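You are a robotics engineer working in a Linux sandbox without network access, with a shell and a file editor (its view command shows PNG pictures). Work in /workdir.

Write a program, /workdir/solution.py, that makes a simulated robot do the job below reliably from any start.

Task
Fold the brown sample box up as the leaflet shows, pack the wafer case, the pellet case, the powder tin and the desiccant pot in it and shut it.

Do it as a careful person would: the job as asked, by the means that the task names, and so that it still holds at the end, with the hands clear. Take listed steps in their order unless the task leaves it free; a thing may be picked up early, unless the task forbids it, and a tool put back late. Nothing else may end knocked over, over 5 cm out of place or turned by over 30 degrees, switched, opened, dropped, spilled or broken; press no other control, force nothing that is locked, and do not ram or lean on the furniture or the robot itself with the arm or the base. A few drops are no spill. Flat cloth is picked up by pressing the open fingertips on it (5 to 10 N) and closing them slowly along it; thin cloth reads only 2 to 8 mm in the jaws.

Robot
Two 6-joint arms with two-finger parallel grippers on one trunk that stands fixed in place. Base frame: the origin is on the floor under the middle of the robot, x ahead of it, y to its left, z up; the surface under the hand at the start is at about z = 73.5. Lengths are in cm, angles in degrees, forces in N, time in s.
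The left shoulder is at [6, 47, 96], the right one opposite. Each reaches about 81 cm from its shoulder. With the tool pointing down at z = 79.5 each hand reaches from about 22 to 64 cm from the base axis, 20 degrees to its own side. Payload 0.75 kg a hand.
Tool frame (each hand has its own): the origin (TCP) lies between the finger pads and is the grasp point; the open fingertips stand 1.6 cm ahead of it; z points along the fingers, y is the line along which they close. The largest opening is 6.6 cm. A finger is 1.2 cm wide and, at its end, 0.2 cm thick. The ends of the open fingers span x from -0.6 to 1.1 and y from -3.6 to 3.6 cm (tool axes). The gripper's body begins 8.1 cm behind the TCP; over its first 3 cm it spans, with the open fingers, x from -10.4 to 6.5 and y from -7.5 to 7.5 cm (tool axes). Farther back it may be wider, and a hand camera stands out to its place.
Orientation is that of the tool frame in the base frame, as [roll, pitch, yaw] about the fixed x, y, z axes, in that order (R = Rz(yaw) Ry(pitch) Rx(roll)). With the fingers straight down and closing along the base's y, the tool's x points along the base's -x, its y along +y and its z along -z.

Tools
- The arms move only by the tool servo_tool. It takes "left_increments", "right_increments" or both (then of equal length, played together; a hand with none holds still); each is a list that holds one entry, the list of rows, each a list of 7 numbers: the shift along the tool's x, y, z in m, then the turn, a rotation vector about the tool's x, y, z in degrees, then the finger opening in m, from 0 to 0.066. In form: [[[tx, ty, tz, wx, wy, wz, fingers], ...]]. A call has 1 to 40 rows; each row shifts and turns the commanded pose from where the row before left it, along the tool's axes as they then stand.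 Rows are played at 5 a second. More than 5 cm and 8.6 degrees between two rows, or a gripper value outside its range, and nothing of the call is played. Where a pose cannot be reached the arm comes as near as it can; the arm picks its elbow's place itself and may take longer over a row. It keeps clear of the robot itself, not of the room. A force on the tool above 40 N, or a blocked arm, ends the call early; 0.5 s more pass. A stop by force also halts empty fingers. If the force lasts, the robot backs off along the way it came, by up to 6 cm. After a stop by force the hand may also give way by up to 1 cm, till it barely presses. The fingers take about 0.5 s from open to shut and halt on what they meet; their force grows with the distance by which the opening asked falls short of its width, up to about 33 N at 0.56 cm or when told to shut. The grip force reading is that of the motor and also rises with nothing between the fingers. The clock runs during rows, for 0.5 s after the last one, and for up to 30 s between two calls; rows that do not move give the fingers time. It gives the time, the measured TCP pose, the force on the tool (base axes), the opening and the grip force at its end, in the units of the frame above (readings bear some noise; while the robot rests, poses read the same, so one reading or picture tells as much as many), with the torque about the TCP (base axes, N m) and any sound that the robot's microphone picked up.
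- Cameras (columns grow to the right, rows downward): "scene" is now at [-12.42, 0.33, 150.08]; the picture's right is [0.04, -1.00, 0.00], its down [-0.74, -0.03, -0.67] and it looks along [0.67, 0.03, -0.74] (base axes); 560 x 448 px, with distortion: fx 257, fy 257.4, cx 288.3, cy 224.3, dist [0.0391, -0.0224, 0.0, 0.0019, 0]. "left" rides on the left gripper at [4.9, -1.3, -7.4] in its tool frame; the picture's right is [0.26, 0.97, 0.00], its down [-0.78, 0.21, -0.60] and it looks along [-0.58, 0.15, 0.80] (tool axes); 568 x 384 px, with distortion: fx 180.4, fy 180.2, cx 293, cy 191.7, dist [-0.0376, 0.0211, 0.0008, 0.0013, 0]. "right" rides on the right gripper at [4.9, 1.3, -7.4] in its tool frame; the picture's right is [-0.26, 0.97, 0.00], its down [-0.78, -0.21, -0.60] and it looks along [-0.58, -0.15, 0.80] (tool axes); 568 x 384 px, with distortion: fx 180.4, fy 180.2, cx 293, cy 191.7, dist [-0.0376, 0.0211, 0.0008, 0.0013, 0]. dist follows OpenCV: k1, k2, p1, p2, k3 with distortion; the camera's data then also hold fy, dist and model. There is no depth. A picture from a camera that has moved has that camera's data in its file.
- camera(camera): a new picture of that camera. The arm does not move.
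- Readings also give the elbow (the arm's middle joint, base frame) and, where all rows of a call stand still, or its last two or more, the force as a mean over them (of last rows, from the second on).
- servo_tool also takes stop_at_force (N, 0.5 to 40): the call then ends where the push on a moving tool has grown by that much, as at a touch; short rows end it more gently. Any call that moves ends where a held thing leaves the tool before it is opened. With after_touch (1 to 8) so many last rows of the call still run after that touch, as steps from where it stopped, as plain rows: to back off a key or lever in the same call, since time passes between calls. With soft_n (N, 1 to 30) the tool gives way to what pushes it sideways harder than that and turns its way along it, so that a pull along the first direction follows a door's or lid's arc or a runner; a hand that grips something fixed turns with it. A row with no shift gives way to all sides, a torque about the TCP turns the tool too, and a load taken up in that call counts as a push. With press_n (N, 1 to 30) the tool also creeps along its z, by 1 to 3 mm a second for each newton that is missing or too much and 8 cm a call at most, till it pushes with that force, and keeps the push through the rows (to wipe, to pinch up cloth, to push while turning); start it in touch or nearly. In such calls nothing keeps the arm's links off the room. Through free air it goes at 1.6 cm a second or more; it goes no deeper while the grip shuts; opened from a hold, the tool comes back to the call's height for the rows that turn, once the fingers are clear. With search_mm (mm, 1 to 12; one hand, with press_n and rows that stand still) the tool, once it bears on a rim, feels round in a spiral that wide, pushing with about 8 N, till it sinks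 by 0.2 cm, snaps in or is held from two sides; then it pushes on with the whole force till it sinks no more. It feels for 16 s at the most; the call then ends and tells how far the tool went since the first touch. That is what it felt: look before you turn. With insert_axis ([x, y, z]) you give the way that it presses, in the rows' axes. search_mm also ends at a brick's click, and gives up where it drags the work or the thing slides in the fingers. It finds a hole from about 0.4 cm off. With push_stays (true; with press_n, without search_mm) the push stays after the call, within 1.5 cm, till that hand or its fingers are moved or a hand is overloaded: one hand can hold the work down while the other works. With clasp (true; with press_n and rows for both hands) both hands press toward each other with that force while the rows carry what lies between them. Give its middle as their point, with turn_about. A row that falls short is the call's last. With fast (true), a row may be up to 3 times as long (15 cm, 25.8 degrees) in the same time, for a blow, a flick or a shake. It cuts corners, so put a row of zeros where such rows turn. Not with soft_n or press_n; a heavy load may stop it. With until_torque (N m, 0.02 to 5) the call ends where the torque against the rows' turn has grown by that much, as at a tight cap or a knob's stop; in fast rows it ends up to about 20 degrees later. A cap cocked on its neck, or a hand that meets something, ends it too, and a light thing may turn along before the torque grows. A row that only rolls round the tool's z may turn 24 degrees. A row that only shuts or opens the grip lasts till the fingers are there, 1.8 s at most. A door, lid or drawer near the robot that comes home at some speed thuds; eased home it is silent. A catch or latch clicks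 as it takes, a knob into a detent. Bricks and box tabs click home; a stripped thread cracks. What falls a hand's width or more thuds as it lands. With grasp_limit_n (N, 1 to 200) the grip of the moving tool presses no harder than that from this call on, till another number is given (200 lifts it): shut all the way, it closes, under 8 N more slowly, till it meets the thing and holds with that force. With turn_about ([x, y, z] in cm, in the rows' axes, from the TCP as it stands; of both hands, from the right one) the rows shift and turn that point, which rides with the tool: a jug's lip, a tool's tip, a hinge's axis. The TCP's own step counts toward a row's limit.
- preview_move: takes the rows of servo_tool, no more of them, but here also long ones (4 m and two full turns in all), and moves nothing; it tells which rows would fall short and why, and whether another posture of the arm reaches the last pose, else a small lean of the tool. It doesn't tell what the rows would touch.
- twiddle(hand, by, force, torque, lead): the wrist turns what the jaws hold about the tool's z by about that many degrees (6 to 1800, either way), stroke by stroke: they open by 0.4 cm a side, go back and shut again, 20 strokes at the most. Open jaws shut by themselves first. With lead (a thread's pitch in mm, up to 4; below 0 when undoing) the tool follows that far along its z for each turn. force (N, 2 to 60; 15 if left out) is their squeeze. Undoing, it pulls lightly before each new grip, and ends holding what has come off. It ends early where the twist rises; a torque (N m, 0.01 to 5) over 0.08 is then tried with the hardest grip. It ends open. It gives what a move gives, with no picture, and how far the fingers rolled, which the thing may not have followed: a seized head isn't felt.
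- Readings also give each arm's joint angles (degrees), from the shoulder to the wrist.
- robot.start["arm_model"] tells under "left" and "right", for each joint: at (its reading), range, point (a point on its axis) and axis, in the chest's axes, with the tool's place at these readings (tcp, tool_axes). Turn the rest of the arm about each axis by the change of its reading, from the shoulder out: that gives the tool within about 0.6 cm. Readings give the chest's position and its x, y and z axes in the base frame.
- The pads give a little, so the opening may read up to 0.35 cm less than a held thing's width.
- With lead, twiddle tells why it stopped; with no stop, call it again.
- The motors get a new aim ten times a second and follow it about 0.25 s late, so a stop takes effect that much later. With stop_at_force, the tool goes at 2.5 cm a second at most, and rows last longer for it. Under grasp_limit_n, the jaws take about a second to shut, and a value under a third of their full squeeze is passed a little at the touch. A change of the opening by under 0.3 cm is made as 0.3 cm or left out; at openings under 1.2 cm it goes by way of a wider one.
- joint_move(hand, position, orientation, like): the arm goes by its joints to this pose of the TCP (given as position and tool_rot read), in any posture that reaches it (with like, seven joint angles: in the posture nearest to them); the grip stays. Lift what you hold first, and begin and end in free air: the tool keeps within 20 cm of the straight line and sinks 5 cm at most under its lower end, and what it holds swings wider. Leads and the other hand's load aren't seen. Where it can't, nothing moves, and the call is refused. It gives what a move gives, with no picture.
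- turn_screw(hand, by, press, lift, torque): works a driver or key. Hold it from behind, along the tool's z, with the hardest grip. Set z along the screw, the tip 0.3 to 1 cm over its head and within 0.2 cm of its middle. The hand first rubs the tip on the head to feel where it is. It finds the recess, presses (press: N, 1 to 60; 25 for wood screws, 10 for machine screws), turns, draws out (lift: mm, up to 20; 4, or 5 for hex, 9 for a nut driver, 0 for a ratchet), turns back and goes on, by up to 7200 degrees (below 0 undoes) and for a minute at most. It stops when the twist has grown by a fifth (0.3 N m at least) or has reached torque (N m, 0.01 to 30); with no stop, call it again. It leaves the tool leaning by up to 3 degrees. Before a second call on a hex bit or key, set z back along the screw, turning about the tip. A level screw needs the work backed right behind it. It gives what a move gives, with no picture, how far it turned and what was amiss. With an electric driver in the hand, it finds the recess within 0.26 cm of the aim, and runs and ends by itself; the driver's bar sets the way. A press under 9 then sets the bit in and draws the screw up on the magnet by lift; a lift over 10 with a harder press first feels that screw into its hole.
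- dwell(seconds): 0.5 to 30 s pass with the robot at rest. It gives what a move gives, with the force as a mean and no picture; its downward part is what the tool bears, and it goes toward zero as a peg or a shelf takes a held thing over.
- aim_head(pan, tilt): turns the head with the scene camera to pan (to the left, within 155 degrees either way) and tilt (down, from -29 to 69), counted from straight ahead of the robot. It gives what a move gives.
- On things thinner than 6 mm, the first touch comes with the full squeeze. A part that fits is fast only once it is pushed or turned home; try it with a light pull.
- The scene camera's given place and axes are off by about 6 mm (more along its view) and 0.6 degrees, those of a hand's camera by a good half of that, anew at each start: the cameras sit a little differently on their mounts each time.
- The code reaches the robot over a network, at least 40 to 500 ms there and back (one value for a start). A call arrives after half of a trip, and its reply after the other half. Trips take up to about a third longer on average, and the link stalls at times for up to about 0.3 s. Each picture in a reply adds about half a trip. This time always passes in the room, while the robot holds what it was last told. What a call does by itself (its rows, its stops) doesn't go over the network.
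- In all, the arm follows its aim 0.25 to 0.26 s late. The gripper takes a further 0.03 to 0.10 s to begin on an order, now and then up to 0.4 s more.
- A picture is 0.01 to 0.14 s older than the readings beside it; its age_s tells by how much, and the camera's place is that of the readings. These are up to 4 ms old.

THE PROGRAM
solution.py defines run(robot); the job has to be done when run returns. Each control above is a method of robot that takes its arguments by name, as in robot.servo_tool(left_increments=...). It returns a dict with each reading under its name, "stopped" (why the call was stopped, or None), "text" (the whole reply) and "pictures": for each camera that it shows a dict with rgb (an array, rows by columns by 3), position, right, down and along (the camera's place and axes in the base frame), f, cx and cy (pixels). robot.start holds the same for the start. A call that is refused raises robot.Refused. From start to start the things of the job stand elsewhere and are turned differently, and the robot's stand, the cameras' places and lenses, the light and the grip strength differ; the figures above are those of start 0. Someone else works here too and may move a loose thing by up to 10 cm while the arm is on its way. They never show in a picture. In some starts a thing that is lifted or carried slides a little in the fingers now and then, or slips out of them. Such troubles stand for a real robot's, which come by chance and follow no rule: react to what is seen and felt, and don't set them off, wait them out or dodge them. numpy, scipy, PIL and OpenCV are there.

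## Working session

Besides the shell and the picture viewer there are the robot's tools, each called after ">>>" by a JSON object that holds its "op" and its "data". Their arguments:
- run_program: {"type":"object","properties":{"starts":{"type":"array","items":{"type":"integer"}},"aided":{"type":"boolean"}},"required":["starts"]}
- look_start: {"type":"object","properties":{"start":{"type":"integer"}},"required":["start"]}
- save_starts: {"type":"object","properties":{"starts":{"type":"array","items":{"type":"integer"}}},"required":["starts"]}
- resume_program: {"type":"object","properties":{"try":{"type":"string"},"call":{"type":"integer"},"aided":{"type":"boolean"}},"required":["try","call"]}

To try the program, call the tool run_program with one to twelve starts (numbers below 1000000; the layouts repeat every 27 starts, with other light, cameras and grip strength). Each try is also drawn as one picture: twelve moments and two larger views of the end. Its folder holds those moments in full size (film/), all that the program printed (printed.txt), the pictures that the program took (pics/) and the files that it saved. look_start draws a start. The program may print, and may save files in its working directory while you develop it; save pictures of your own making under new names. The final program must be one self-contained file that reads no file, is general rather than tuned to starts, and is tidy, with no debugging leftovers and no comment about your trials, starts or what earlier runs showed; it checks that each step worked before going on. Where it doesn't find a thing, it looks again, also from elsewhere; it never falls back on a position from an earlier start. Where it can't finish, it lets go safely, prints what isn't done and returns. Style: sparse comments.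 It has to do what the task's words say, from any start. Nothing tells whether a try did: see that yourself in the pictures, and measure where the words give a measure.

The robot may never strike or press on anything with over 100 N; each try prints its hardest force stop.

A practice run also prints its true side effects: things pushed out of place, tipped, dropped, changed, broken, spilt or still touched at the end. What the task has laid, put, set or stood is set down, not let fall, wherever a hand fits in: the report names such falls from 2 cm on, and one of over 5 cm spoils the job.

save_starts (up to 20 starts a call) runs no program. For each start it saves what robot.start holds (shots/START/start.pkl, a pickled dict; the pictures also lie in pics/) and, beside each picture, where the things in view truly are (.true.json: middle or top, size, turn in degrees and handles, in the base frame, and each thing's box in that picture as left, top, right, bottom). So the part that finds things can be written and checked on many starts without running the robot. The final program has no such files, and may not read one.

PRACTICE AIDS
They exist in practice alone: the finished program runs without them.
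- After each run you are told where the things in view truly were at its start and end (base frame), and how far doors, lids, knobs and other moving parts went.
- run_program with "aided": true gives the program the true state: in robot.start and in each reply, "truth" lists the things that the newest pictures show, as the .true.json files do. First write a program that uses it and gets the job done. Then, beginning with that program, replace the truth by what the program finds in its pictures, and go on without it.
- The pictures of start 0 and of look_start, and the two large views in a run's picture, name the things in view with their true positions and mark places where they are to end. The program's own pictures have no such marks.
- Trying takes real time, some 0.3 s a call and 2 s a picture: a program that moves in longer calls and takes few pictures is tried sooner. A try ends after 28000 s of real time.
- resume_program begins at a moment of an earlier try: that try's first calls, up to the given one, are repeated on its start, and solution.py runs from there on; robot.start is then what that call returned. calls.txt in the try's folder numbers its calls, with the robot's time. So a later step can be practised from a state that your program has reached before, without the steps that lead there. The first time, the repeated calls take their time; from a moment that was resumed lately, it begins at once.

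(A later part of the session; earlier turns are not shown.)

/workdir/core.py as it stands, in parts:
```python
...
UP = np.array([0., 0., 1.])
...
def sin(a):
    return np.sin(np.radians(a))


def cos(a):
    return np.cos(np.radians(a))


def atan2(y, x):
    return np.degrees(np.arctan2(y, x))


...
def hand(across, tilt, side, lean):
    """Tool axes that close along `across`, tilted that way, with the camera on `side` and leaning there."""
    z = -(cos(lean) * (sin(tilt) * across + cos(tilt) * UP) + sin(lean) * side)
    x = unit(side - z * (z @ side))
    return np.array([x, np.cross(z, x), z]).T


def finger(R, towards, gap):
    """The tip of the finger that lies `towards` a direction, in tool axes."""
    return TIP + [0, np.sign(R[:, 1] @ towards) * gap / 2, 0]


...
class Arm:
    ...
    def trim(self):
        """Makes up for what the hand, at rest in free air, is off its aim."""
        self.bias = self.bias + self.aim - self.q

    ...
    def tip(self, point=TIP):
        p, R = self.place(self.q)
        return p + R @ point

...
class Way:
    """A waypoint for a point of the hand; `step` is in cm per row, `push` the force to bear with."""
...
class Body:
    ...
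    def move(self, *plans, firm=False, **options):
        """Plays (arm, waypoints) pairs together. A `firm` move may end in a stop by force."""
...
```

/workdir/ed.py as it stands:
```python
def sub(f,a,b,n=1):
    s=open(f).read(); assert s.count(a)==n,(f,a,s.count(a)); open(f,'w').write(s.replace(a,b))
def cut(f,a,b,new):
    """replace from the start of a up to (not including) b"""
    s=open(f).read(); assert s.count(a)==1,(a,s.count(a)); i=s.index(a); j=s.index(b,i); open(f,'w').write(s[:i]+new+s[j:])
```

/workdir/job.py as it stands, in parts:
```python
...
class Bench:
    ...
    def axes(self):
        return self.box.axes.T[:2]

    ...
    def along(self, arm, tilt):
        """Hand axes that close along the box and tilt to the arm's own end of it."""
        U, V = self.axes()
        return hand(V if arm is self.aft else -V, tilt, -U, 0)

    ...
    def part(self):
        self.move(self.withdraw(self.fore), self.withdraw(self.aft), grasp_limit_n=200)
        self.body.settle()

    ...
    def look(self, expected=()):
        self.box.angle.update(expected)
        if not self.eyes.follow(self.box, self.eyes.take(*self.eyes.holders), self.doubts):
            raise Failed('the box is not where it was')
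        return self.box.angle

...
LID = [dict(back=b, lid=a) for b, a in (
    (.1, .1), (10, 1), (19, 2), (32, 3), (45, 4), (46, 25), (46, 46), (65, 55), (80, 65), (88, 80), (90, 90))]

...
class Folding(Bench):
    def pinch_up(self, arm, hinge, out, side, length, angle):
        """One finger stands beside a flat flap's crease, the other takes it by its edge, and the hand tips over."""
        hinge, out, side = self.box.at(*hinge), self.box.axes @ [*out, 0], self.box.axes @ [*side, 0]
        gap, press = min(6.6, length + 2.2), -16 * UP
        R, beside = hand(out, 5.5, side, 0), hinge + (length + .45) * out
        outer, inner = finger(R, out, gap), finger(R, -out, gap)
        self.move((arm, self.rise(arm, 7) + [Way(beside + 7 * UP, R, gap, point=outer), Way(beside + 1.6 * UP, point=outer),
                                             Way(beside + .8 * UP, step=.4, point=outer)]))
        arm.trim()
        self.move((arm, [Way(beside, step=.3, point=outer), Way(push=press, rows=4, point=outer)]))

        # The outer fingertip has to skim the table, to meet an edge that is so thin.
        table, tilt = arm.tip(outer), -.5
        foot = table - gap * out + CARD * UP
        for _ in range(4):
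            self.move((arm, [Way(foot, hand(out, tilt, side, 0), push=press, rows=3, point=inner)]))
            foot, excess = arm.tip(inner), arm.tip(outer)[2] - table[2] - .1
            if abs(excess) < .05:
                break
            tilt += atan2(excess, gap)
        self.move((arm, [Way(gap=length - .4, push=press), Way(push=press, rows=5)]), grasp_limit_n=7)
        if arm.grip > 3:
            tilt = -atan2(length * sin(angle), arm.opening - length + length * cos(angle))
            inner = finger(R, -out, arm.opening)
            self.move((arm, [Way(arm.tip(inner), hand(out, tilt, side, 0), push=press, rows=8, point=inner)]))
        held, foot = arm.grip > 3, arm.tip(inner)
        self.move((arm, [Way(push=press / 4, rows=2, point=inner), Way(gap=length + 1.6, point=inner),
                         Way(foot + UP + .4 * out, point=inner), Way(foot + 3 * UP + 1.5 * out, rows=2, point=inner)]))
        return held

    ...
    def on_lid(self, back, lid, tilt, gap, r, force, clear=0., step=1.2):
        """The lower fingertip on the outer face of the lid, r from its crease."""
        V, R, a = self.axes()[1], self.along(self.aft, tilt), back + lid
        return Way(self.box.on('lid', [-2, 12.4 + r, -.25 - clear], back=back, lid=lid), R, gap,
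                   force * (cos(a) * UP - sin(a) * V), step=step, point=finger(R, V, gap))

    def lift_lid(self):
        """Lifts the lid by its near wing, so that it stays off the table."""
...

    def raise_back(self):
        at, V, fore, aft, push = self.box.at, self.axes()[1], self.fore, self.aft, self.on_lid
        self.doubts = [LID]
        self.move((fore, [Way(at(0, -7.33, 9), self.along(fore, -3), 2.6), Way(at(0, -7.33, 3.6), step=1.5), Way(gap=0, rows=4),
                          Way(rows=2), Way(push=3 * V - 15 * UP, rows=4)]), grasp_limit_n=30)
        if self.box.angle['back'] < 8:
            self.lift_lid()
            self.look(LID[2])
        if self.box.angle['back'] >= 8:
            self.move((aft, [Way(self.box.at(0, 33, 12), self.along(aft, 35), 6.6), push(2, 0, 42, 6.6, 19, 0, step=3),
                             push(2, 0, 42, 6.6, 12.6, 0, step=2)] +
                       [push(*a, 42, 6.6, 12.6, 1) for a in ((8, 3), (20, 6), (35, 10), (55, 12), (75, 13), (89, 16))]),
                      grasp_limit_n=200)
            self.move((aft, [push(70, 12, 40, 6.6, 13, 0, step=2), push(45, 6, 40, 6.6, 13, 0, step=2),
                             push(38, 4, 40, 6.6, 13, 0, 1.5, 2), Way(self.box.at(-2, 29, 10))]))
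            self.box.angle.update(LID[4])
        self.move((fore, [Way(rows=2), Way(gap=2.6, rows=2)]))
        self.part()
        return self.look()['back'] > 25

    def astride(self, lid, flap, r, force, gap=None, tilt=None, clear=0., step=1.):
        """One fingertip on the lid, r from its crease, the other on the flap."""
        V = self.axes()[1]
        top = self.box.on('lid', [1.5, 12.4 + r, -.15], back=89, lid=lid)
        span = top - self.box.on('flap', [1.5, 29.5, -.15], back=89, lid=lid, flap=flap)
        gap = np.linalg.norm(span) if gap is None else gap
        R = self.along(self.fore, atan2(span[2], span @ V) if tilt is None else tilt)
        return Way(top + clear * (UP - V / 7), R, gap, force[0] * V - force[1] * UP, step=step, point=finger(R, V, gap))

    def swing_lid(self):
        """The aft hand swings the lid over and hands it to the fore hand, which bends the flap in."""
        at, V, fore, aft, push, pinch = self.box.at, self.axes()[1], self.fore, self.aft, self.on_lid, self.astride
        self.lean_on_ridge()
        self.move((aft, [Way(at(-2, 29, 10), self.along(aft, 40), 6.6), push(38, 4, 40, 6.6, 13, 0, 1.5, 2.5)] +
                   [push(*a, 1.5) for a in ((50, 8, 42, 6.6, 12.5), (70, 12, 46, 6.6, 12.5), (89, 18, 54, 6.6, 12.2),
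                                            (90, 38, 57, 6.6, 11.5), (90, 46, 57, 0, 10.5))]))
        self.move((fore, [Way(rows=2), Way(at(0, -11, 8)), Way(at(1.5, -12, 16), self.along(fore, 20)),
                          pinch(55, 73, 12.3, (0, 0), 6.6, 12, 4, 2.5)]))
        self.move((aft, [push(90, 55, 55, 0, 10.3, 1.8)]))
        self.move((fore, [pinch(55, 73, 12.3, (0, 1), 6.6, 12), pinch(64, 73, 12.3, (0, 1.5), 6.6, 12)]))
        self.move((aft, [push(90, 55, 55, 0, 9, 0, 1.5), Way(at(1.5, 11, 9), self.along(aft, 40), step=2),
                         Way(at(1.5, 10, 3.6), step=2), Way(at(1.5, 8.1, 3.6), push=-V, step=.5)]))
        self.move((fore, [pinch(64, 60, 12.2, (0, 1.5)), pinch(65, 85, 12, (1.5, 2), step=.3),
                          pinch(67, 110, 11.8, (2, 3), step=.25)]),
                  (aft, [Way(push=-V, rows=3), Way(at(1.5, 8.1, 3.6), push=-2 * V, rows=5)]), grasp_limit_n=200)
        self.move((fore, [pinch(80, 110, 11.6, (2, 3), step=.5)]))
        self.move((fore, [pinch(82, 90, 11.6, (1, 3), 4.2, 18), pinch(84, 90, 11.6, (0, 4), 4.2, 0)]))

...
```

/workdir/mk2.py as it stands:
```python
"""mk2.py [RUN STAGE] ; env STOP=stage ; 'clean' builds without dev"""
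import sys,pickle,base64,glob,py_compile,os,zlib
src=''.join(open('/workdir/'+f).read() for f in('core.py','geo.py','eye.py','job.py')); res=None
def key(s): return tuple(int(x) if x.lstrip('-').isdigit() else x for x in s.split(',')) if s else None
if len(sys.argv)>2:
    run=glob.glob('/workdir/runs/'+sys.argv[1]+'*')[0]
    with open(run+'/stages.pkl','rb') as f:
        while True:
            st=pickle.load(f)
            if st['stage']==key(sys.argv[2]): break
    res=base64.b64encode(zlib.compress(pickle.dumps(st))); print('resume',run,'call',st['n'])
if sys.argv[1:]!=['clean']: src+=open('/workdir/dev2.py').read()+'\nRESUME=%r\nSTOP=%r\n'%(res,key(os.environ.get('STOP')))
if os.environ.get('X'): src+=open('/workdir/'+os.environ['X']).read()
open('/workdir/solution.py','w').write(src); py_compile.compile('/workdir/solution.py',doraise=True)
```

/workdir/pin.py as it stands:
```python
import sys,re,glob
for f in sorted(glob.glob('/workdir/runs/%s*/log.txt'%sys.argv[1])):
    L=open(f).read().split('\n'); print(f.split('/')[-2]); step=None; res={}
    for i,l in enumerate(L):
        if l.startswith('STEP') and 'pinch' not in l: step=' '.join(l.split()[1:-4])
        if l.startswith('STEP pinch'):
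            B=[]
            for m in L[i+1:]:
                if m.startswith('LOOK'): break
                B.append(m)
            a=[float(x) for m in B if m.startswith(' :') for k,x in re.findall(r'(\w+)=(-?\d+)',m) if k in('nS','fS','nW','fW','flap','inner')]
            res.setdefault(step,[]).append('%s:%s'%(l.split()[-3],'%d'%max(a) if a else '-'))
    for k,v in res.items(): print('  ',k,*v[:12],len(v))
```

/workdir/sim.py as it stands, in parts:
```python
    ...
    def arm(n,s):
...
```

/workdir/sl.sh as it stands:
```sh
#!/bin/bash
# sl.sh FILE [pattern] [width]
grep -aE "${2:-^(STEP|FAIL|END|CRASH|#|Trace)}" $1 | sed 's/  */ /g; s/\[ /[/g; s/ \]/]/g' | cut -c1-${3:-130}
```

View /workdir/v/a.png

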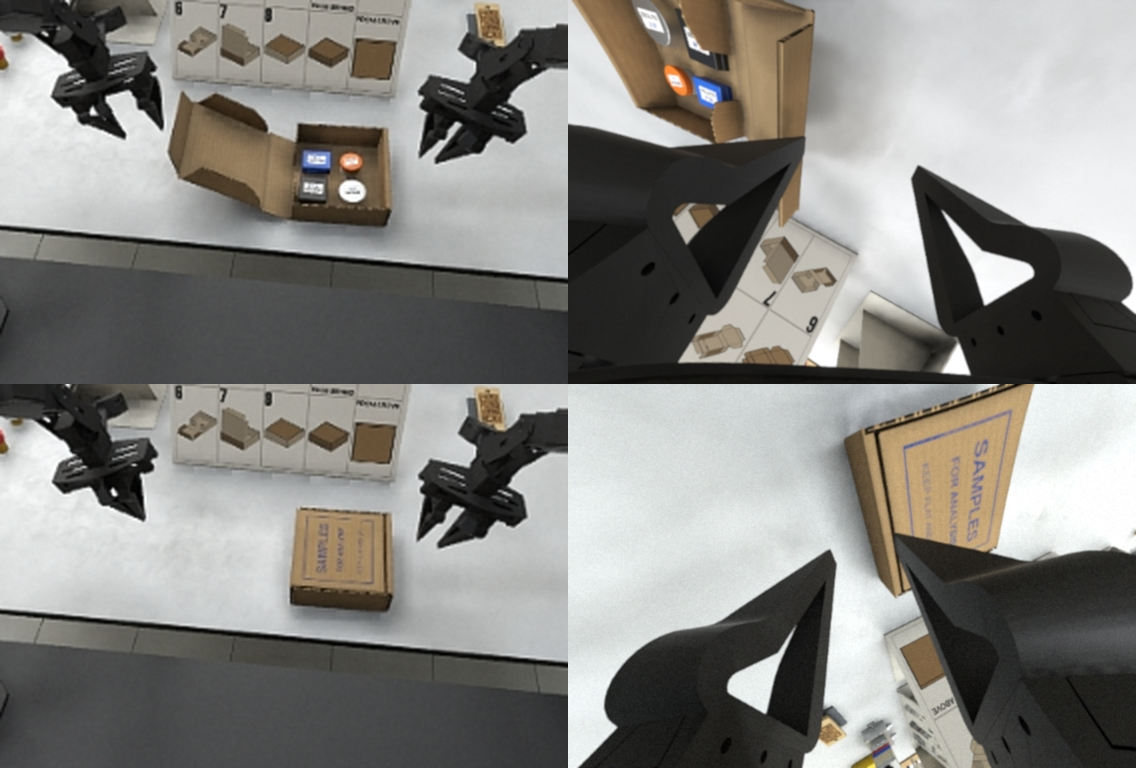

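```bash
cd /workdir && cp job.py job_ctx9.py && python3 - <<'E'
from ed import *
cut('job.py',"        self.move((arm, [Way(gap=length - .4, push=press), Way(push=press, rows=5)]), grasp_limit_n=7)","        held, foot = arm.grip > 3",
'''        self.move((arm, [Way(gap=length - .5, push=press), Way(push=press, rows=5)]), grasp_limit_n=12)
        inner = finger(R, -out, arm.opening)
        foot, last = arm.tip(inner), -atan2(length * sin(angle), arm.opening - length + length * cos(angle))
        for tilt, rows in zip(np.linspace(tilt, last, 7)[1:], (4, 3, 3, 3, 3, 3)):
            self.move((arm, [Way(foot, hand(out, tilt, side, 0), push=press - 4 * out, rows=rows, point=inner)]))
            if arm.grip < 2:
                break
''')
sub('job.py',"held, foot = arm.grip > 3, arm.tip(inner)","held, foot = arm.grip > 2, arm.tip(inner)")
sub('job.py',"Way(beside + .8 * UP, step=.4, point=outer)]))\n        arm.trim()\n        self.move((arm, [Way(beside, step","Way(beside + .8 * UP, step=.4, point=outer)]), grasp_limit_n=200)\n        arm.trim()\n        self.move((arm, [Way(beside, step")
sub('job.py',"arm.tip(outer)[2] - table[2] - .1","arm.tip(outer)[2] - table[2] - .07")
cut('job.py',"    def raise_back(self):","    def astride",
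'''    def under_lid(self):
        """Ways that take the aft hand in under the lid, which is off the table, and begin to raise it."""
        push = self.on_lid
        return [Way(self.box.at(0, 33, 12), self.along(self.aft, 35), 6.6), push(2, 0, 42, 6.6, 19, 0, step=3),
                push(2, 0, 42, 6.6, 12.6, 0, step=2)] + [push(*a, 42, 6.6, 12.6, 1) for a in ((8, 3), (20, 6), (35, 8))]

    def raise_back(self):
        at, V, fore, aft, push = self.box.at, self.axes()[1], self.fore, self.aft, self.on_lid
        self.doubts = [LID]
        self.move((fore, [Way(at(0, -7.33, 9), self.along(fore, -3), 2.6), Way(at(0, -7.33, 3.6), step=1.5), Way(gap=0, rows=4),
                          Way(rows=2), Way(push=3 * V - 15 * UP, rows=4)]), grasp_limit_n=30)
        if self.box.angle['back'] + self.box.angle['lid'] < 10:
            self.lift_lid()
            self.look(LID[1])
        if self.box.angle['back'] + self.box.angle['lid'] >= 10:
            self.move((aft, self.under_lid() + [push(*a, 42, 6.6, 12.6, 1) for a in ((55, 12), (75, 13), (89, 16))]),
                      grasp_limit_n=200)
            self.move((aft, [push(70, 12, 40, 6.6, 13, 0, step=2), push(45, 6, 40, 6.6, 13, 0, step=2),
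                             push(15, 2, 40, 6.6, 13, 0, step=2), Way(at(-2, 32, 6)), Way(at(-2, 32, 12))]))
            self.box.angle.update(LID[3])
        self.move((fore, [Way(rows=2), Way(gap=2.6, rows=2)]))
        self.part()
        return self.look()['back'] > 15

''')
sub('job.py','''        self.move((aft, [Way(at(-2, 29, 10), self.along(aft, 40), 6.6), push(38, 4, 40, 6.6, 13, 0, 1.5, 2.5)] +
''','''        self.move((aft, self.under_lid() +
''')
sub('job.py',"(.1, .1), (10, 1), (19, 2), (32, 3), (45, 4),","(.1, .1), (9, 10), (15, 2), (26, 2), (42, 4),")
E
grep -n "LID\[" job.py; grep -n "def withdraw" -A5 job.py; python3 mk2.py; cat sim2.py | head -40
```

```text
460:            self.look(LID[1])
466:            self.box.angle.update(LID[3])
509:        angle = self.look({**LID[-1], 'flap': 85})
44:    def withdraw(self, arm):
45-        """Takes a hand up and to its own end of the box."""
46-        v = -12 if arm is self.fore else 30 if self.box.angle['front'] > 78 else 24
47-        spot = self.box.at(self.handy(v, 3) - 2, v, 12)
48-        return arm, self.rise(arm, 11) + [Way(spot, self.along(arm, 22), step=4.5, give=35)]
49-
"""end-to-end local test with synthetic pictures: sim2.py LAYOUT"""
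exec(open('/workdir/sim.py').read().split("if __name__")[0].replace(
 '<geom name="leaflet" type="box" pos=".68 0 .86" size=".01 .22 .125"','<geom name="leaflet" type="box" pos="{edge/100+.355+.054} 0 .868" euler="0 22 0" size=".002 .22 .143"').replace('<freejoint/>','<joint type="free" armature="3e-5" damping="1e-4"/>').replace(
 ' mass=".03" friction=".5"',' contype="2" conaffinity="4" mass=".03" friction=".5"').replace(' density="220"',' contype="5" density="220"').replace('priority="2" friction','contype="5" priority="2" friction').replace(
 '<geom name="plate"','<geom type="plane" size="1 1 1" pos="0 0 .735" contype="0" conaffinity="2"/><geom name="plate"'))
COL={'wafer case':((.2,.2,.22),(.3,.3,.32)),'pellet case':((.15,.3,.7),(.3,.5,.9)),'powder tin':((.6,.6,.6),(1.03,1.03,1.03)),'desiccant pot':((.85,.4,.2),(1.05,.65,.45))}
class Sim2(Sim):
    def __init__(s,n):
        os.environ['EDGE']='33.3' if n in(12,19,23) else '28.5'; s.edge=float(os.environ['EDGE'])
        T={t['name']:t for f in('scene','left','right') for t in json.load(open(f'/workdir/shots/{n}/pics/000_{f}.true.json'))['things']}
        load=json.load; json.load=lambda f:{'things':list(T.values())}; Sim.__init__(s,n); json.load=load
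        s.mount={}; s.heard=False
        for a,A in s.arm.items():
            c=s.start['pictures'][a]; p,R=A.chain(A.q)[:2]; s.mount[a]=R.T@(c['position']-p),R.T@np.array([c[k] for k in('right','down','along')]).T
        s.V={}; m=s.m
            S=m.geom_size[g]; t=m.geom_type[g]; i=m.geom_dataid[g]
            if not m.geom_contype[g] or m.geom(g).name=='table': continue
            if t==7: V=m.mesh_vert[m.mesh_vertadr[i]:m.mesh_vertadr[i]+m.mesh_vertnum[i]]
            elif t==6: V=np.array([[a,b,c] for a in(-1,1) for b in(-1,1) for c in(-1,1)])*S
            else: V=np.array([[S[0]*cos(a),S[0]*sin(a),c*S[1]] for a in range(0,360,15 if t==5 else 60) for c in(-1,1)])
            s.V[g]=V*100
    def reply(s,txt=''):
        if s.locked and not s.heard: s.heard=True; txt+='\nheard: click, click\n'
        o=Sim.reply(s,txt); o['truth']=s.truth(); return o
    def joint_move(s,hand,position,orientation,like):
        S=s.cmd[hand]; S[0]=np.array(position); S[1]=Rotation.from_euler('xyz',orientation,degrees=True).as_matrix()
        return s.servo_tool(**{hand+'_increments':[[[0,0,0,0,0,0,float(np.clip(s.d.ctrl[6 if hand=='left' else 13]*2,0,.066))]]]})
    def camera(s,camera):
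        m,d=s.m,s.d; c=dict(s.start['pictures'][camera]); c['dist']=np.zeros(5); c['fy']=c['f']; h,w=c['rgb'].shape[:2]
        if camera!='scene':
            b=d.body(camera+'hand'); R=b.xmat.reshape(3,3); c['position']=b.xpos*100+R@s.mount[camera][0]; A=R@s.mount[camera][1]
        else: A=np.array([c[k] for k in('right','down','along')]).T
        A=Rotation.from_matrix(A).as_matrix(); c['right'],c['down'],c['along']=A.T; eye=c['position']; im=np.full((h,w,3),105,np.uint8)
        def paint(P,col):
            X=(P-eye)@A; f=X[:,2]>1
            if not f.any(): return
            X=np.vstack([X[f]]+[a+(b-a)*(1-a[2])/(b[2]-a[2]) for a in X[f] for b in X[~f]])
            px=X[:,:2]/X[:,2:]*c['f']+[c['cx'],c['cy']]
            cv2.fillConvexPoly(big,cv2.convexHull((((px+.5)*3-.5)*4).clip(-4e5,4e5).astype(np.int32)),tuple(float(x)*200 for x in col),8,2)
```

```bash
cd /workdir && python3 - <<'E'
from ed import *
cut('job.py',"    def under_lid(self):","    def astride",
'''    def take_lid(self):
        """Ways that get the raised end of the lid between the aft hand's fingers, and push it half way up."""
        back, lid = self.box.angle['back'], self.box.angle['lid']
        return ([self.on_lid(back, lid, 40, 6.6, r, 0, 1, 2.5) for r in (22, 12.8)] +
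                [self.on_lid(a, 9, 42, 6.6, 12.6, 1) for a in np.arange(54, back + 6, -15)[::-1]])

    def raise_back(self):
        at, V, fore, aft, push = self.box.at, self.axes()[1], self.fore, self.aft, self.on_lid
        self.doubts = [LID]
        self.move((fore, [Way(at(0, -7.33, 9), self.along(fore, -3), 2.6), Way(at(0, -7.33, 3.6), step=1.5), Way(gap=0, rows=4),
                          Way(rows=2), Way(push=3 * V - 15 * UP, rows=4)]), grasp_limit_n=30)
        if self.box.angle['back'] + self.box.angle['lid'] < 10:
            self.lift_lid()
            self.look(LID[1])
        if self.box.angle['back'] + self.box.angle['lid'] >= 10:
            self.move((aft, self.take_lid() + [push(*a, 42, 6.6, 12.6, 1) for a in ((73, 13), (89, 16))]), grasp_limit_n=200)
            self.move((aft, [push(68, 12, 40, 6.6, 13, 0, step=2)] + [push(41, 3, 40, 6.6, r, 0, 1, 2) for r in (13, 22)]))
            self.box.angle.update(LID[4])
        self.move((fore, [Way(rows=2), Way(gap=2.6, rows=2)]))
        self.part()
        return self.look()['back'] > 20

''')
sub('job.py','''        self.move((aft, self.under_lid() +
                   [push(*a, 1.5) for a in ((50, 8, 42, 6.6, 12.5), (70, 12, 46, 6.6, 12.5), (89, 18, 54, 6.6, 12.2),
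                                            (90, 38, 57, 6.6, 11.5), (90, 46, 57, 0, 10.5))]))
''','''        self.move((aft, self.take_lid() + [push(*a, 1.5) for a in ((70, 12, 46, 6.6, 12.5), (89, 18, 54, 6.6, 12.2),
                                                                   (90, 38, 57, 6.6, 11.5), (90, 46, 57, 0, 10.5))]))
''')
sub('job.py',"(9, 10), (15, 2)","(10, 3), (17, 2)")
E
python3 mk2.py && (timeout 550 python3 sim2.py 4 >/dev/null 2>&1; ./sl.sh /tmp/m4/log.txt '^(STEP|FAIL|END|CRASH|Trace)' 100 | tail -12)
```

```text
FAIL fold_side check
STEP fold_side -1 call 281 t 424.1
STEP pinch_up 37 call 287 t 433.4
STEP pinch_up 37 call 300 t 454.2
STEP pinch_up 37 call 313 t 475.0
FAIL fold_side check
STEP fold_side -1 call 326 t 495.8
STEP pinch_up 37 call 332 t 505.1
STEP pinch_up 37 call 345 t 526.1
STEP pinch_up 37 call 358 t 546.9
FAIL fold_side check
END 572.5 front=0 top=-0 inner=-0 back=0 lid=-0 flap=0 nS=0 nFE=-0 nBE=-0 nW=0 fS=-0 fFE=-0 fBE=-0 f
```

>>> {"op": "run_program", "data": {"starts": [54,55,58,66,75,79], "aided": true}}

```text
start 54: the program ran to its end; ended at 859 s after 374 calls; force stops 0; side effects: none; picture: runs/039_start54/film.png
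truly, at the start (base frame, cm): brown sample box middle [45.7, 13.6, 73.6], turned -169.0 degrees; wafer case middle [57.3, 34.9, 74.4], turned 119.0 degrees; brown sample box inside top [45.8, 13.4, 73.8], turned -169.0 degrees; pellet case middle [50.2, 45.5, 74.4], turned 161.0 degrees; powder tin middle [55.1, -35.3, 74.5], turned -173.0 degrees; desiccant pot middle [42.0, -20.1, 74.5], turned 95.0 degrees; brown sample box inner wall middle [42.7, 28.8, 73.6], turned to 0.0 degrees (shut 90.0, open 0.0); brown sample box wall top middle [43.3, 26.1, 73.6], turned to -0.0 degrees (shut 90.0, open 0.0); brown sample box front wall middle [43.8, 23.4, 73.6], turned to -0.0 degrees (shut 90.0, open 0.0); brown sample box left front ear middle [54.1, 25.6, 73.6], turned to -0.0 degrees (shut 90.0, open 0.0); brown sample box right front ear middle [33.4, 21.6, 73.6], turned to -0.0 degrees (shut 90.0, open 0.0); brown sample box right back ear middle [37.3, 1.7, 73.6], turned to 0.0 degrees (shut 90.0, open 0.0); brown sample box right lid wing middle [40.2, -7.8, 73.6], turned to 0.0 degrees (shut 90.0, open 0.0); brown sample box left side middle [56.1, 15.6, 73.6], turned to -0.0 degrees (shut 90.0, open 0.0); brown sample box right side middle [35.4, 11.5, 73.6], turned to -0.0 degrees (shut 90.0, open 0.0); brown sample box lid middle [49.5, -5.7, 73.6], turned to 0.0 degrees (shut 90.0, open 0.0)
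truly, at the end (base frame, cm): brown sample box middle [42.0, 11.5, 73.7], turned 173.0 degrees; wafer case middle [57.3, 34.9, 74.4], turned 119.0 degrees; brown sample box inside top [42.0, 11.4, 73.8], turned 173.0 degrees; pellet case middle [50.2, 45.5, 74.4], turned 161.0 degrees; powder tin middle [55.1, -35.3, 74.5], turned -173.0 degrees; desiccant pot middle [41.8, -35.3, 74.5], turned 77.0 degrees; brown sample box wall top middle [42.9, 18.8, 78.5], turned to 86.2 degrees (shut 90.0, open 0.0); brown sample box front wall middle [43.0, 19.2, 76.1], turned to 89.4 degrees (shut 90.0, open 0.0); brown sample box inner wall middle [42.9, 18.5, 76.1], turned to 92.9 degrees (shut 90.0, open 0.0); brown sample box lid flap middle [38.3, -16.9, 73.7], turned to 0.4 degrees (shut 90.0, open 0.0); column lid middle [56.1, 69.5, 74.5], turned -180.0 degrees; relief valve middle [63.0, 61.5, 75.5], turned -180.0 degrees; brown sample box right side middle [33.9, 12.6, 76.1], turned to 90.4 degrees (shut 90.0, open 0.0)
truly, parts that move: brown sample box inner wall turns from 90 (shut) to 0 (open) degrees: 0 at the start, 0 to 108.8 on the way, 92.9 at the end; brown sample box wall top turns from 90 (shut) to 0 (open) degrees: -0 at the start, -0 to 89.3 on the way, 86.2 at the end; brown sample box front wall turns from 90 (shut) to 0 (open) degrees: -0 at the start, -0.2 to 90.6 on the way, 89.4 at the end; brown sample box left front ear turns from 90 (shut) to 0 (open) degrees: -0 at the start, -19.8 to 155.2 on the way, 89.6 at the end; brown sample box right front ear turns from 90 (shut) to 0 (open) degrees: -0 at the start, -41.6 to 159.1 on the way, 89.6 at the end; brown sample box right back ear turns from 90 (shut) to 0 (open) degrees: 0 at the start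, -41.5 to 167.2 on the way, 87.2 at the end; brown sample box right lid wing turns from 90 (shut) to 0 (open) degrees: 0 at the start, 0 to 0.5 on the way, 0.5 at the end; brown sample box left side turns from 90 (shut) to 0 (open) degrees: -0 at the start, -0 to 144.2 on the way, 89 at the end
Not done: fold the far wing up; fold the near wing up; fold the flap up; square the back ears; pack the wafer case; pack the pellet case; pack the powder tin; pack the desiccant pot; raise the back wall; shut the lid

start 55: the program ran to its end; ended at 872 s after 422 calls; force stops 0; side effects: none; picture: runs/039_start55/film.png
truly, at the start (base frame, cm): brown sample box middle [46.7, 19.8, 73.6], turned -1.0 degrees; wafer case middle [31.0, 33.3, 74.4], turned -71.0 degrees; brown sample box inside top [46.7, 20.0, 73.8], turned -1.0 degrees; pellet case middle [34.4, 54.0, 74.4], turned 169.0 degrees; powder tin middle [48.7, -22.9, 74.5], turned -118.0 degrees; desiccant pot middle [34.0, 2.4, 74.5], turned 149.0 degrees; brown sample box left front ear middle [36.1, 9.7, 73.6], turned to -0.0 degrees (shut 90.0, open 0.0); brown sample box inner wall middle [46.5, 4.3, 73.6], turned to 0.0 degrees (shut 90.0, open 0.0); brown sample box left lid wing middle [37.5, 39.8, 73.6], turned to 0.0 degrees (shut 90.0, open 0.0); brown sample box wall top middle [46.6, 7.0, 73.6], turned to -0.0 degrees (shut 90.0, open 0.0); brown sample box front wall middle [46.6, 9.7, 73.6], turned to -0.0 degrees (shut 90.0, open 0.0); brown sample box lid flap middle [47.1, 48.5, 73.6], turned to 0.0 degrees (shut 90.0, open 0.0); brown sample box lid middle [47.0, 39.4, 73.6], turned to 0.0 degrees (shut 90.0, open 0.0); brown sample box left back ear middle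 [36.3, 29.9, 73.6], turned to 0.0 degrees (shut 90.0, open 0.0); brown sample box left side middle [36.2, 19.9, 73.6], turned to -0.0 degrees (shut 90.0, open 0.0); brown sample box back wall middle [46.9, 29.9, 73.6], turned to -0.0 degrees (shut 90.0, open 0.0)
truly, at the end (base frame, cm): brown sample box middle [42.7, -5.7, 73.6], turned 0.0 degrees; brown sample box inside top [42.7, -5.5, 73.8], turned 0.0 degrees; brown sample box wall top middle [42.7, -13.0, 78.4], turned to 94.1 degrees (shut 90.0, open 0.0); brown sample box front wall middle [42.7, -13.3, 76.1], turned to 89.4 degrees (shut 90.0, open 0.0); brown sample box inner wall middle [42.7, -12.6, 76.0], turned to 85.0 degrees (shut 90.0, open 0.0)
truly, parts that move: brown sample box left front ear turns from 90 (shut) to 0 (open) degrees: -0 at the start, -36.1 to 158.5 on the way, 90 at the end; brown sample box inner wall turns from 90 (shut) to 0 (open) degrees: 0 at the start, 0 to 106.4 on the way, 85 at the end; brown sample box left lid wing turns from 90 (shut) to 0 (open) degrees: 0 at the start, 0 to 172 on the way, 90.8 at the end; brown sample box wall top turns from 90 (shut) to 0 (open) degrees: -0 at the start, -0.3 to 97.2 on the way, 94.1 at the end; brown sample box front wall turns from 90 (shut) to 0 (open) degrees: -0 at the start, -0.3 to 90.6 on the way, 89.4 at the end; brown sample box lid flap turns from 90 (shut) to 0 (open) degrees: 0 at the start, 0 to 114.1 on the way, 84.5 at the end; brown sample box lid turns from 90 (shut) to 0 (open) degrees: 0 at the start, -0.2 to 95.2 on the way, 95.1 at the end; brown sample box left back ear turns from 90 (shut) to 0 (open) degrees: 0 at the start, -36.1 to 168.8 on the way, 89.4 at the end
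The box is folded, packed and shut.

start 58: the program ran to its end; ended at 815 s after 350 calls; force stops 0; side effects: none; picture: runs/039_start58/film.png
truly, at the start (base frame, cm): brown sample box middle [44.4, 3.1, 73.6], turned 31.0 degrees; wafer case middle [62.8, 38.1, 74.4], turned 130.0 degrees; brown sample box inside top [44.4, 3.3, 73.8], turned 31.0 degrees; pellet case middle [52.8, 53.3, 74.4], turned 126.0 degrees; powder tin middle [49.0, -32.5, 74.5], turned 89.0 degrees; desiccant pot middle [42.7, -25.6, 74.5], turned 63.0 degrees; brown sample box left front ear middle [40.7, -11.1, 73.6], turned to -0.0 degrees (shut 90.0, open 0.0); brown sample box left side middle [35.4, -2.3, 73.6], turned to 0.0 degrees (shut 90.0, open 0.0); brown sample box front wall middle [49.6, -5.5, 73.6], turned to -0.0 degrees (shut 90.0, open 0.0); brown sample box wall top middle [51.0, -7.8, 73.6], turned to -0.0 degrees (shut 90.0, open 0.0); brown sample box inner wall middle [52.4, -10.2, 73.6], turned to 0.0 degrees (shut 90.0, open 0.0); brown sample box left back ear middle [30.3, 6.3, 73.6], turned to 0.0 degrees (shut 90.0, open 0.0); brown sample box right lid wing middle [42.4, 25.1, 73.6], turned to 0.0 degrees (shut 90.0, open 0.0); brown sample box right front ear middle [58.8, -0.2, 73.6], turned to -0.0 degrees (shut 90.0, open 0.0); brown sample box lid flap middle [29.7, 27.8, 73.6], turned to 0.0 degrees (shut 90.0, open 0.0); brown sample box lid middle [34.4, 20.0, 73.6], turned to -0.0 degrees (shut 90.0, open 0.0)
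truly, at the end (base frame, cm): brown sample box middle [39.1, -8.5, 73.7], turned 9.0 degrees; wafer case middle [62.8, 38.1, 74.4], turned 130.0 degrees; brown sample box inside top [39.1, -8.3, 73.8], turned 9.0 degrees; pellet case middle [52.8, 53.3, 74.4], turned 126.0 degrees; powder tin middle [49.0, -32.5, 74.5], turned 89.0 degrees; desiccant pot middle [38.8, -34.0, 74.5], turned 54.0 degrees; brown sample box inner wall middle [41.6, -23.8, 73.7], turned to -0.0 degrees (shut 90.0, open 0.0); brown sample box left front ear middle [30.9, -19.9, 75.8], turned to -27.1 degrees (shut 90.0, open 0.0); brown sample box lid flap middle [34.5, 19.9, 73.7], turned to 0.3 degrees (shut 90.0, open 0.0); brown sample box wall top middle [41.2, -21.1, 73.7], turned to 0.5 degrees (shut 90.0, open 0.0); brown sample box front wall middle [40.7, -18.4, 73.7], turned to -0.3 degrees (shut 90.0, open 0.0); brown sample box right front ear middle [49.9, -17.1, 75.9], turned to -10.2 degrees (shut 90.0, open 0.0); column lid middle [56.1, 74.5, 74.5], turned 180.0 degrees; brown sample box lid middle [36.0, 10.9, 73.6], turned to 0.0 degrees (shut 90.0, open 0.0); brown sample box left side middle [30.6, -9.9, 76.0], turned to 78.3 degrees (shut 90.0, open 0.0); brown sample box right lid wing middle [45.3, 12.7, 73.7], turned to 0.6 degrees (shut 90.0, open 0.0)
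truly, parts that move: brown sample box left front ear turns from 90 (shut) to 0 (open) degrees: -0 at the start, -40.2 to 0.2 on the way, -27.1 at the end; brown sample box left side turns from 90 (shut) to 0 (open) degrees: 0 at the start, 0 to 151.3 on the way, 78.3 at the end; brown sample box front wall turns from 90 (shut) to 0 (open) degrees: -0 at the start, -0.3 to 0.2 on the way, -0.3 at the end; brown sample box wall top turns from 90 (shut) to 0 (open) degrees: -0 at the start, -0 to 0.7 on the way, 0.5 at the end; brown sample box inner wall turns from 90 (shut) to 0 (open) degrees: 0 at the start, 0 to 0 on the way, -0 at the end; brown sample box left back ear turns from 90 (shut) to 0 (open) degrees: 0 at the start, -40.1 to 0 on the way, -26.7 at the end; brown sample box right lid wing turns from 90 (shut) to 0 (open) degrees: 0 at the start, 0 to 0.6 on the way, 0.6 at the end; brown sample box right front ear turns from 90 (shut) to 0 (open) degrees: -0 at the start, -22.5 to 0.1 on the way, -10.2 at the end
Trying again: the box is not where it was
Trying again: the box is not where it was
Trying again: the box is not where it was
Trying again: the box is not where it was
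Trying again: the box is not where it was
Trying again: the box is not where it was
Trying again: the box is not where it was
Not done: fold the back ears in; fold the front ears in; lock the front wall; fold the far wing up; fold the near wing up; fold the flap up; square the back ears; pack the wafer case; pack the pellet case; pack the powder tin; pack the desiccant pot; raise the back wall; shut the lid

start 66: the program ran to its end; ended at 638 s after 322 calls; force stops 9, the hardest at 47 N; side effects: none; picture: runs/039_start66/film.png
truly, at the start (base frame, cm): brown sample box middle [51.0, 2.3, 73.6], turned -7.0 degrees; wafer case middle [39.4, 34.0, 74.4], turned -35.0 degrees; brown sample box inside top [51.0, 2.5, 73.8], turned -7.0 degrees; pellet case middle [47.2, 39.7, 74.4], turned 147.0 degrees; powder tin middle [46.0, -33.7, 74.5], turned 106.0 degrees; desiccant pot middle [59.3, -25.0, 74.5], turned 70.0 degrees; brown sample box left front ear middle [39.3, -6.5, 73.6], turned to -0.0 degrees (shut 90.0, open 0.0); brown sample box left side middle [40.5, 3.6, 73.6], turned to -0.0 degrees (shut 90.0, open 0.0); brown sample box wall top middle [49.4, -10.4, 73.6], turned to -0.0 degrees (shut 90.0, open 0.0); brown sample box inner wall middle [49.1, -13.1, 73.6], turned to 0.0 degrees (shut 90.0, open 0.0); brown sample box front wall middle [49.8, -7.7, 73.6], turned to -0.0 degrees (shut 90.0, open 0.0); brown sample box left lid wing middle [44.0, 23.3, 73.6], turned to 0.0 degrees (shut 90.0, open 0.0); brown sample box left back ear middle [41.8, 13.6, 73.6], turned to 0.0 degrees (shut 90.0, open 0.0); brown sample box lid middle [53.4, 21.8, 73.6], turned to 0.0 degrees (shut 90.0, open 0.0); brown sample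 box back wall middle [52.3, 12.3, 73.6], turned to -0.0 degrees (shut 90.0, open 0.0); brown sample box lid flap middle [54.6, 30.8, 73.6], turned to 0.0 degrees (shut 90.0, open 0.0)
truly, at the end (base frame, cm): brown sample box middle [45.9, 1.4, 73.6], turned -7.0 degrees; wafer case middle [41.1, 47.5, 74.4], turned 0.0 degrees; brown sample box inside top [46.0, 1.6, 73.8], turned -7.0 degrees; pellet case middle [47.2, 39.7, 74.4], turned 147.0 degrees; powder tin middle [46.0, -33.7, 74.5], turned 106.0 degrees; desiccant pot middle [59.3, -25.0, 74.5], turned 70.0 degrees; brown sample box lid flap middle [49.3, 29.9, 73.7], turned to 0.2 degrees (shut 90.0, open 0.0); brown sample box left lid wing middle [38.8, 22.3, 73.7], turned to 1.1 degrees (shut 90.0, open 0.0); brown sample box lid middle [48.3, 20.9, 73.7], turned to -0.0 degrees (shut 90.0, open 0.0); brown sample box left back ear middle [40.9, 9.8, 76.5], turned to 80.9 degrees (shut 90.0, open 0.0); brown sample box right lid wing middle [57.8, 20.0, 73.7], turned to 0.3 degrees (shut 90.0, open 0.0); relief valve middle [68.0, 61.5, 75.5], turned 180.0 degrees; brown sample box wall top middle [44.7, -9.2, 77.8], turned to 24.7 degrees (shut 90.0, open 0.0)
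truly, parts that move: brown sample box left front ear turns from 90 (shut) to 0 (open) degrees: -0 at the start, -40 to 156.9 on the way, 84.6 at the end; brown sample box left side turns from 90 (shut) to 0 (open) degrees: -0 at the start, -0 to 151.2 on the way, 79.1 at the end; brown sample box wall top turns from 90 (shut) to 0 (open) degrees: -0 at the start, -6.1 to 60.6 on the way, 24.7 at the end; brown sample box inner wall turns from 90 (shut) to 0 (open) degrees: 0 at the start, -0.1 to 125.7 on the way, 72.5 at the end; brown sample box front wall turns from 90 (shut) to 0 (open) degrees: -0 at the start, -0.2 to 92.5 on the way, 53 at the end; brown sample box left lid wing turns from 90 (shut) to 0 (open) degrees: 0 at the start, 0 to 1.1 on the way, 1.1 at the end; brown sample box left back ear turns from 90 (shut) to 0 (open) degrees: 0 at the start, -40 to 160.8 on the way, 80.9 at the end; brown sample box lid turns from 90 (shut) to 0 (open) degrees: 0 at the start, -0.2 to 0.1 on the way, -0 at the end
Trying again: stopped in row 3 (right hand): the force on the tool passed its limit at 40 N (the readings are from after the stop); the commanded pose is now the measured one
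Trying again: stopped in row 1 (right hand): the force on the tool passed its limit at 40 N (the readings are from after the stop); the commanded pose is now the measured one
Trying again: stopped in row 3 (right hand): the force on the tool passed its limit at 40 N (the readings are from after the stop); the commanded pose is now the measured one
Trying again: stopped in row 1 (right hand): the force on the tool passed its limit at 40 N (the readings are from after the stop); the commanded pose is now the measured one
Not done: lock the front wall; fold the far wing up; fold the near wing up; fold the flap up; square the back ears; pack the wafer case; pack the pellet case; pack the powder tin; pack the desiccant pot; raise the back wall; shut the lid

start 75: the program ran to its end; ended at 768 s after 381 calls; force stops 14, the hardest at 50 N; side effects: none; picture: runs/039_start75/film.png
truly, at the start (base frame, cm): brown sample box middle [42.6, 3.5, 73.6], turned 30.0 degrees; wafer case middle [62.7, 38.9, 74.4], turned -120.0 degrees; brown sample box inside top [42.5, 3.7, 73.8], turned 30.0 degrees; pellet case middle [56.6, 27.8, 74.4], turned -98.0 degrees; powder tin middle [44.8, -35.0, 74.5], turned 71.0 degrees; desiccant pot middle [34.2, -23.3, 74.5], turned 77.0 degrees; brown sample box right lid wing middle [40.7, 25.5, 73.6], turned to 0.0 degrees (shut 90.0, open 0.0); brown sample box lid middle [32.6, 20.4, 73.6], turned to -0.0 degrees (shut 90.0, open 0.0); brown sample box right back ear middle [46.6, 17.5, 73.6], turned to 0.0 degrees (shut 90.0, open 0.0); brown sample box back wall middle [37.5, 12.2, 73.6], turned to -0.0 degrees (shut 90.0, open 0.0); brown sample box lid flap middle [28.0, 28.3, 73.6], turned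 to 0.0 degrees (shut 90.0, open 0.0); brown sample box left lid wing middle [24.3, 15.9, 73.6], turned to 0.0 degrees (shut 90.0, open 0.0); brown sample box right side middle [51.7, 8.9, 73.6], turned to -0.0 degrees (shut 90.0, open 0.0); brown sample box left back ear middle [28.4, 6.8, 73.6], turned to 0.0 degrees (shut 90.0, open 0.0); brown sample box left side middle [33.5, -1.8, 73.6], turned to 0.0 degrees (shut 90.0, open 0.0); brown sample box left front ear middle [38.7, -10.6, 73.6], turned to -0.0 degrees (shut 90.0, open 0.0)
truly, at the end (base frame, cm): brown sample box middle [46.4, -2.2, 73.6], turned 1.0 degrees; wafer case middle [62.7, 38.9, 74.4], turned -120.0 degrees; brown sample box inside top [46.4, -2.1, 73.8], turned 1.0 degrees; pellet case middle [50.4, 33.8, 74.4], turned -105.0 degrees; powder tin middle [44.8, -35.0, 74.5], turned 71.0 degrees; desiccant pot middle [41.4, -44.3, 74.5], turned 41.0 degrees; brown sample box lid flap middle [46.0, 26.5, 73.7], turned to 0.2 degrees (shut 90.0, open 0.0); brown sample box left lid wing middle [36.6, 17.6, 73.7], turned to 1.4 degrees (shut 90.0, open 0.0); column lid middle [56.1, 69.5, 74.5], turned -180.0 degrees; brown sample box lid middle [46.1, 17.4, 73.7], turned to -0.0 degrees (shut 90.0, open 0.0); relief valve middle [63.0, 61.5, 75.5], turned -180.0 degrees; brown sample box wall top middle [46.5, -12.9, 77.8], turned to 30.9 degrees (shut 90.0, open 0.0); brown sample box inner wall middle [46.5, -10.8, 79.2], turned to 70.8 degrees (shut 90.0, open 0.0); brown sample box left front ear middle [40.8, -10.0, 76.5], turned to 81.7 degrees (shut 90.0, open 0.0); brown sample box right lid wing middle [55.7, 17.8, 73.7], turned to 0.2 degrees (shut 90.0, open 0.0); brown sample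 box front wall middle [46.5, -11.4, 75.6], turned to 52.3 degrees (shut 90.0, open 0.0)
truly, parts that move: brown sample box right lid wing turns from 90 (shut) to 0 (open) degrees: 0 at the start, 0 to 0.2 on the way, 0.2 at the end; brown sample box lid turns from 90 (shut) to 0 (open) degrees: -0 at the start, -0.2 to 0.1 on the way, -0 at the end; brown sample box right back ear turns from 90 (shut) to 0 (open) degrees: 0 at the start, -22 to 154.7 on the way, 77.6 at the end; brown sample box back wall turns from 90 (shut) to 0 (open) degrees: -0 at the start, -0.6 to 1.8 on the way, 0 at the end; brown sample box lid flap turns from 90 (shut) to 0 (open) degrees: 0 at the start, 0 to 0.3 on the way, 0.2 at the end; brown sample box left lid wing turns from 90 (shut) to 0 (open) degrees: 0 at the start, 0 to 1.4 on the way, 1.4 at the end; brown sample box right side turns from 90 (shut) to 0 (open) degrees: -0 at the start, -0 to 145.2 on the way, 75.9 at the end; brown sample box left back ear turns from 90 (shut) to 0 (open) degrees: 0 at the start, -44.1 to 168.7 on the way, 86.3 at the end
Trying again: stopped in row 3 (right hand): the force on the tool passed its limit at 40 N (the readings are from after the stop); the commanded pose is now the measured one
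Not done: lock the front wall; fold the far wing up; fold the near wing up; fold the flap up; square the back ears; pack the wafer case; pack the pellet case; pack the powder tin; pack the desiccant pot; raise the back wall; shut the lid

start 79: the program ran to its end; ended at 893 s after 451 calls; force stops 9, the hardest at 50 N; side effects: none; picture: runs/039_start79/film.png
truly, at the start (base frame, cm): brown sample box middle [47.4, 4.8, 73.6], turned 2.0 degrees; wafer case middle [38.1, 38.9, 74.4], turned 109.0 degrees; brown sample box inside top [47.4, 4.9, 73.8], turned 2.0 degrees; pellet case middle [62.0, 40.0, 74.4], turned -71.0 degrees; powder tin middle [36.8, -36.0, 74.5], turned -173.0 degrees; desiccant pot middle [31.0, -9.1, 74.5], turned -155.0 degrees; brown sample box left front ear middle [37.3, -5.9, 73.6], turned to -0.0 degrees (shut 90.0, open 0.0); brown sample box lid middle [46.6, 24.4, 73.6], turned to 0.0 degrees (shut 90.0, open 0.0); brown sample box lid flap middle [46.3, 33.5, 73.6], turned to 0.0 degrees (shut 90.0, open 0.0); brown sample box left lid wing middle [37.1, 24.3, 73.6], turned to 0.0 degrees (shut 90.0, open 0.0); brown sample box left side middle [36.9, 4.3, 73.6], turned to -0.0 degrees (shut 90.0, open 0.0); brown sample box front wall middle [47.8, -5.3, 73.6], turned to -0.0 degrees (shut 90.0, open 0.0); brown sample box wall top middle [48.0, -8.0, 73.6], turned to -0.0 degrees (shut 90.0, open 0.0); brown sample box inner wall middle [48.1, -10.7, 73.6], turned to 0.0 degrees (shut 90.0, open 0.0); brown sample box right lid wing middle [56.2, 25.1, 73.6], turned to 0.0 degrees (shut 90.0, open 0.0); brown sample box back wall middle [47.0, 14.8, 73.6], turned to -0.0 degrees (shut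 90.0, open 0.0)
truly, at the end (base frame, cm): brown sample box middle [46.3, -1.8, 73.7], turned -5.0 degrees; wafer case middle [41.5, 48.1, 74.4], turned 92.0 degrees; brown sample box inside top [46.3, -1.7, 73.8], turned -5.0 degrees; pellet case middle [62.0, 40.0, 74.4], turned -71.0 degrees; powder tin middle [36.8, -36.0, 74.5], turned -173.0 degrees; desiccant pot middle [47.8, -33.4, 74.5], turned 175.0 degrees; brown sample box lid flap middle [48.9, 26.8, 73.7], turned to 0.2 degrees (shut 90.0, open 0.0); brown sample box left lid wing middle [38.6, 18.9, 73.7], turned to 1.4 degrees (shut 90.0, open 0.0); column lid middle [56.1, 69.5, 74.5], turned 180.0 degrees; relief valve middle [63.0, 61.5, 75.5], turned 180.0 degrees; brown sample box lid middle [48.1, 17.7, 73.6], turned to 0.0 degrees (shut 90.0, open 0.0); brown sample box wall top middle [45.4, -12.5, 77.8], turned to 27.0 degrees (shut 90.0, open 0.0); brown sample box inner wall middle [45.5, -10.4, 79.2], turned to 72.8 degrees (shut 90.0, open 0.0); brown sample box left front ear middle [39.8, -9.0, 76.6], turned to 82.1 degrees (shut 90.0, open 0.0); brown sample box front wall middle [45.5, -10.9, 75.6], turned to 52.4 degrees (shut 90.0, open 0.0)
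truly, parts that move: brown sample box left front ear turns from 90 (shut) to 0 (open) degrees: -0 at the start, -35.1 to 159.4 on the way, 82.1 at the end; brown sample box lid turns from 90 (shut) to 0 (open) degrees: 0 at the start, -0.3 to 0.1 on the way, 0 at the end; brown sample box lid flap turns from 90 (shut) to 0 (open) degrees: 0 at the start, 0 to 0.3 on the way, 0.2 at the end; brown sample box left lid wing turns from 90 (shut) to 0 (open) degrees: 0 at the start, 0 to 1.4 on the way, 1.4 at the end; brown sample box left side turns from 90 (shut) to 0 (open) degrees: -0 at the start, -0 to 149.8 on the way, 77.4 at the end; brown sample box front wall turns from 90 (shut) to 0 (open) degrees: -0 at the start, -0.2 to 92.5 on the way, 52.4 at the end; brown sample box wall top turns from 90 (shut) to 0 (open) degrees: -0 at the start, -4.2 to 59.9 on the way, 27 at the end; brown sample box inner wall turns from 90 (shut) to 0 (open) degrees: 0 at the start, 0 to 124.8 on the way, 72.8 at the end
Trying again: the fingers missed the desiccant pot
Trying again: stopped in row 3 (right hand): the force on the tool passed its limit at 40 N (the readings are from after the stop); the commanded pose is now the measured one
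Trying again: stopped in row 3 (right hand): the force on the tool passed its limit at 40 N (the readings are from after the stop); the commanded pose is now the measured one
Trying again: stopped in row 5 (right hand): the held thing left the tool; the commanded pose is now the measured one
Not done: lock the front wall; fold the far wing up; fold the near wing up; fold the flap up; square the back ears; pack the wafer case; pack the pellet case; pack the powder tin; pack the desiccant pot; raise the back wall; shut the lid
```

```bash
cd /workdir && python3 pin.py 039; ./sl.sh runs/039_start66*/log.txt '^(STEP lock|FAIL)' 80 | head -4
```

```text
039_start54
   fold_side -1 56:14 69:34 2
   fold_side 1 103:21 117:35 2
   lock_front 167:30 1
   fold_wing 1 228:26 243:35 2
039_start55
   fold_side -1 72:38 1
   fold_side 1 105:31 1
   lock_front 154:29 1
   fold_wing 1 213:8 225:20 240:35 3
   fold_wing -1 273:37 1
   fold_lid_flap 301:36 1
039_start58
   fold_side -1 56:39 1
   fold_side 1 89:20 104:17 118:36 3
039_start66
   fold_side -1 48:34 1
   fold_side 1 81:78 95:36 2
   lock_front 144:35 1
039_start75
   fold_side -1 56:36 1
   fold_side 1 89:7 102:20 116:24 137:36 4
   lock_front 187:36 1
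039_start79
   fold_side -1 70:32 1
   fold_side 1 104:14 117:13 130:6 148:6 161:7 173:14 187:20 202:18 216:25 9
   lock_front 270:34 1
FAIL pinch_up check
STEP lock_front call 144 t 260.2
STEP lock_front call 190 t 342.4
FAIL lock_front stopped in row 3 (right hand): the force on the tool passed its 
```

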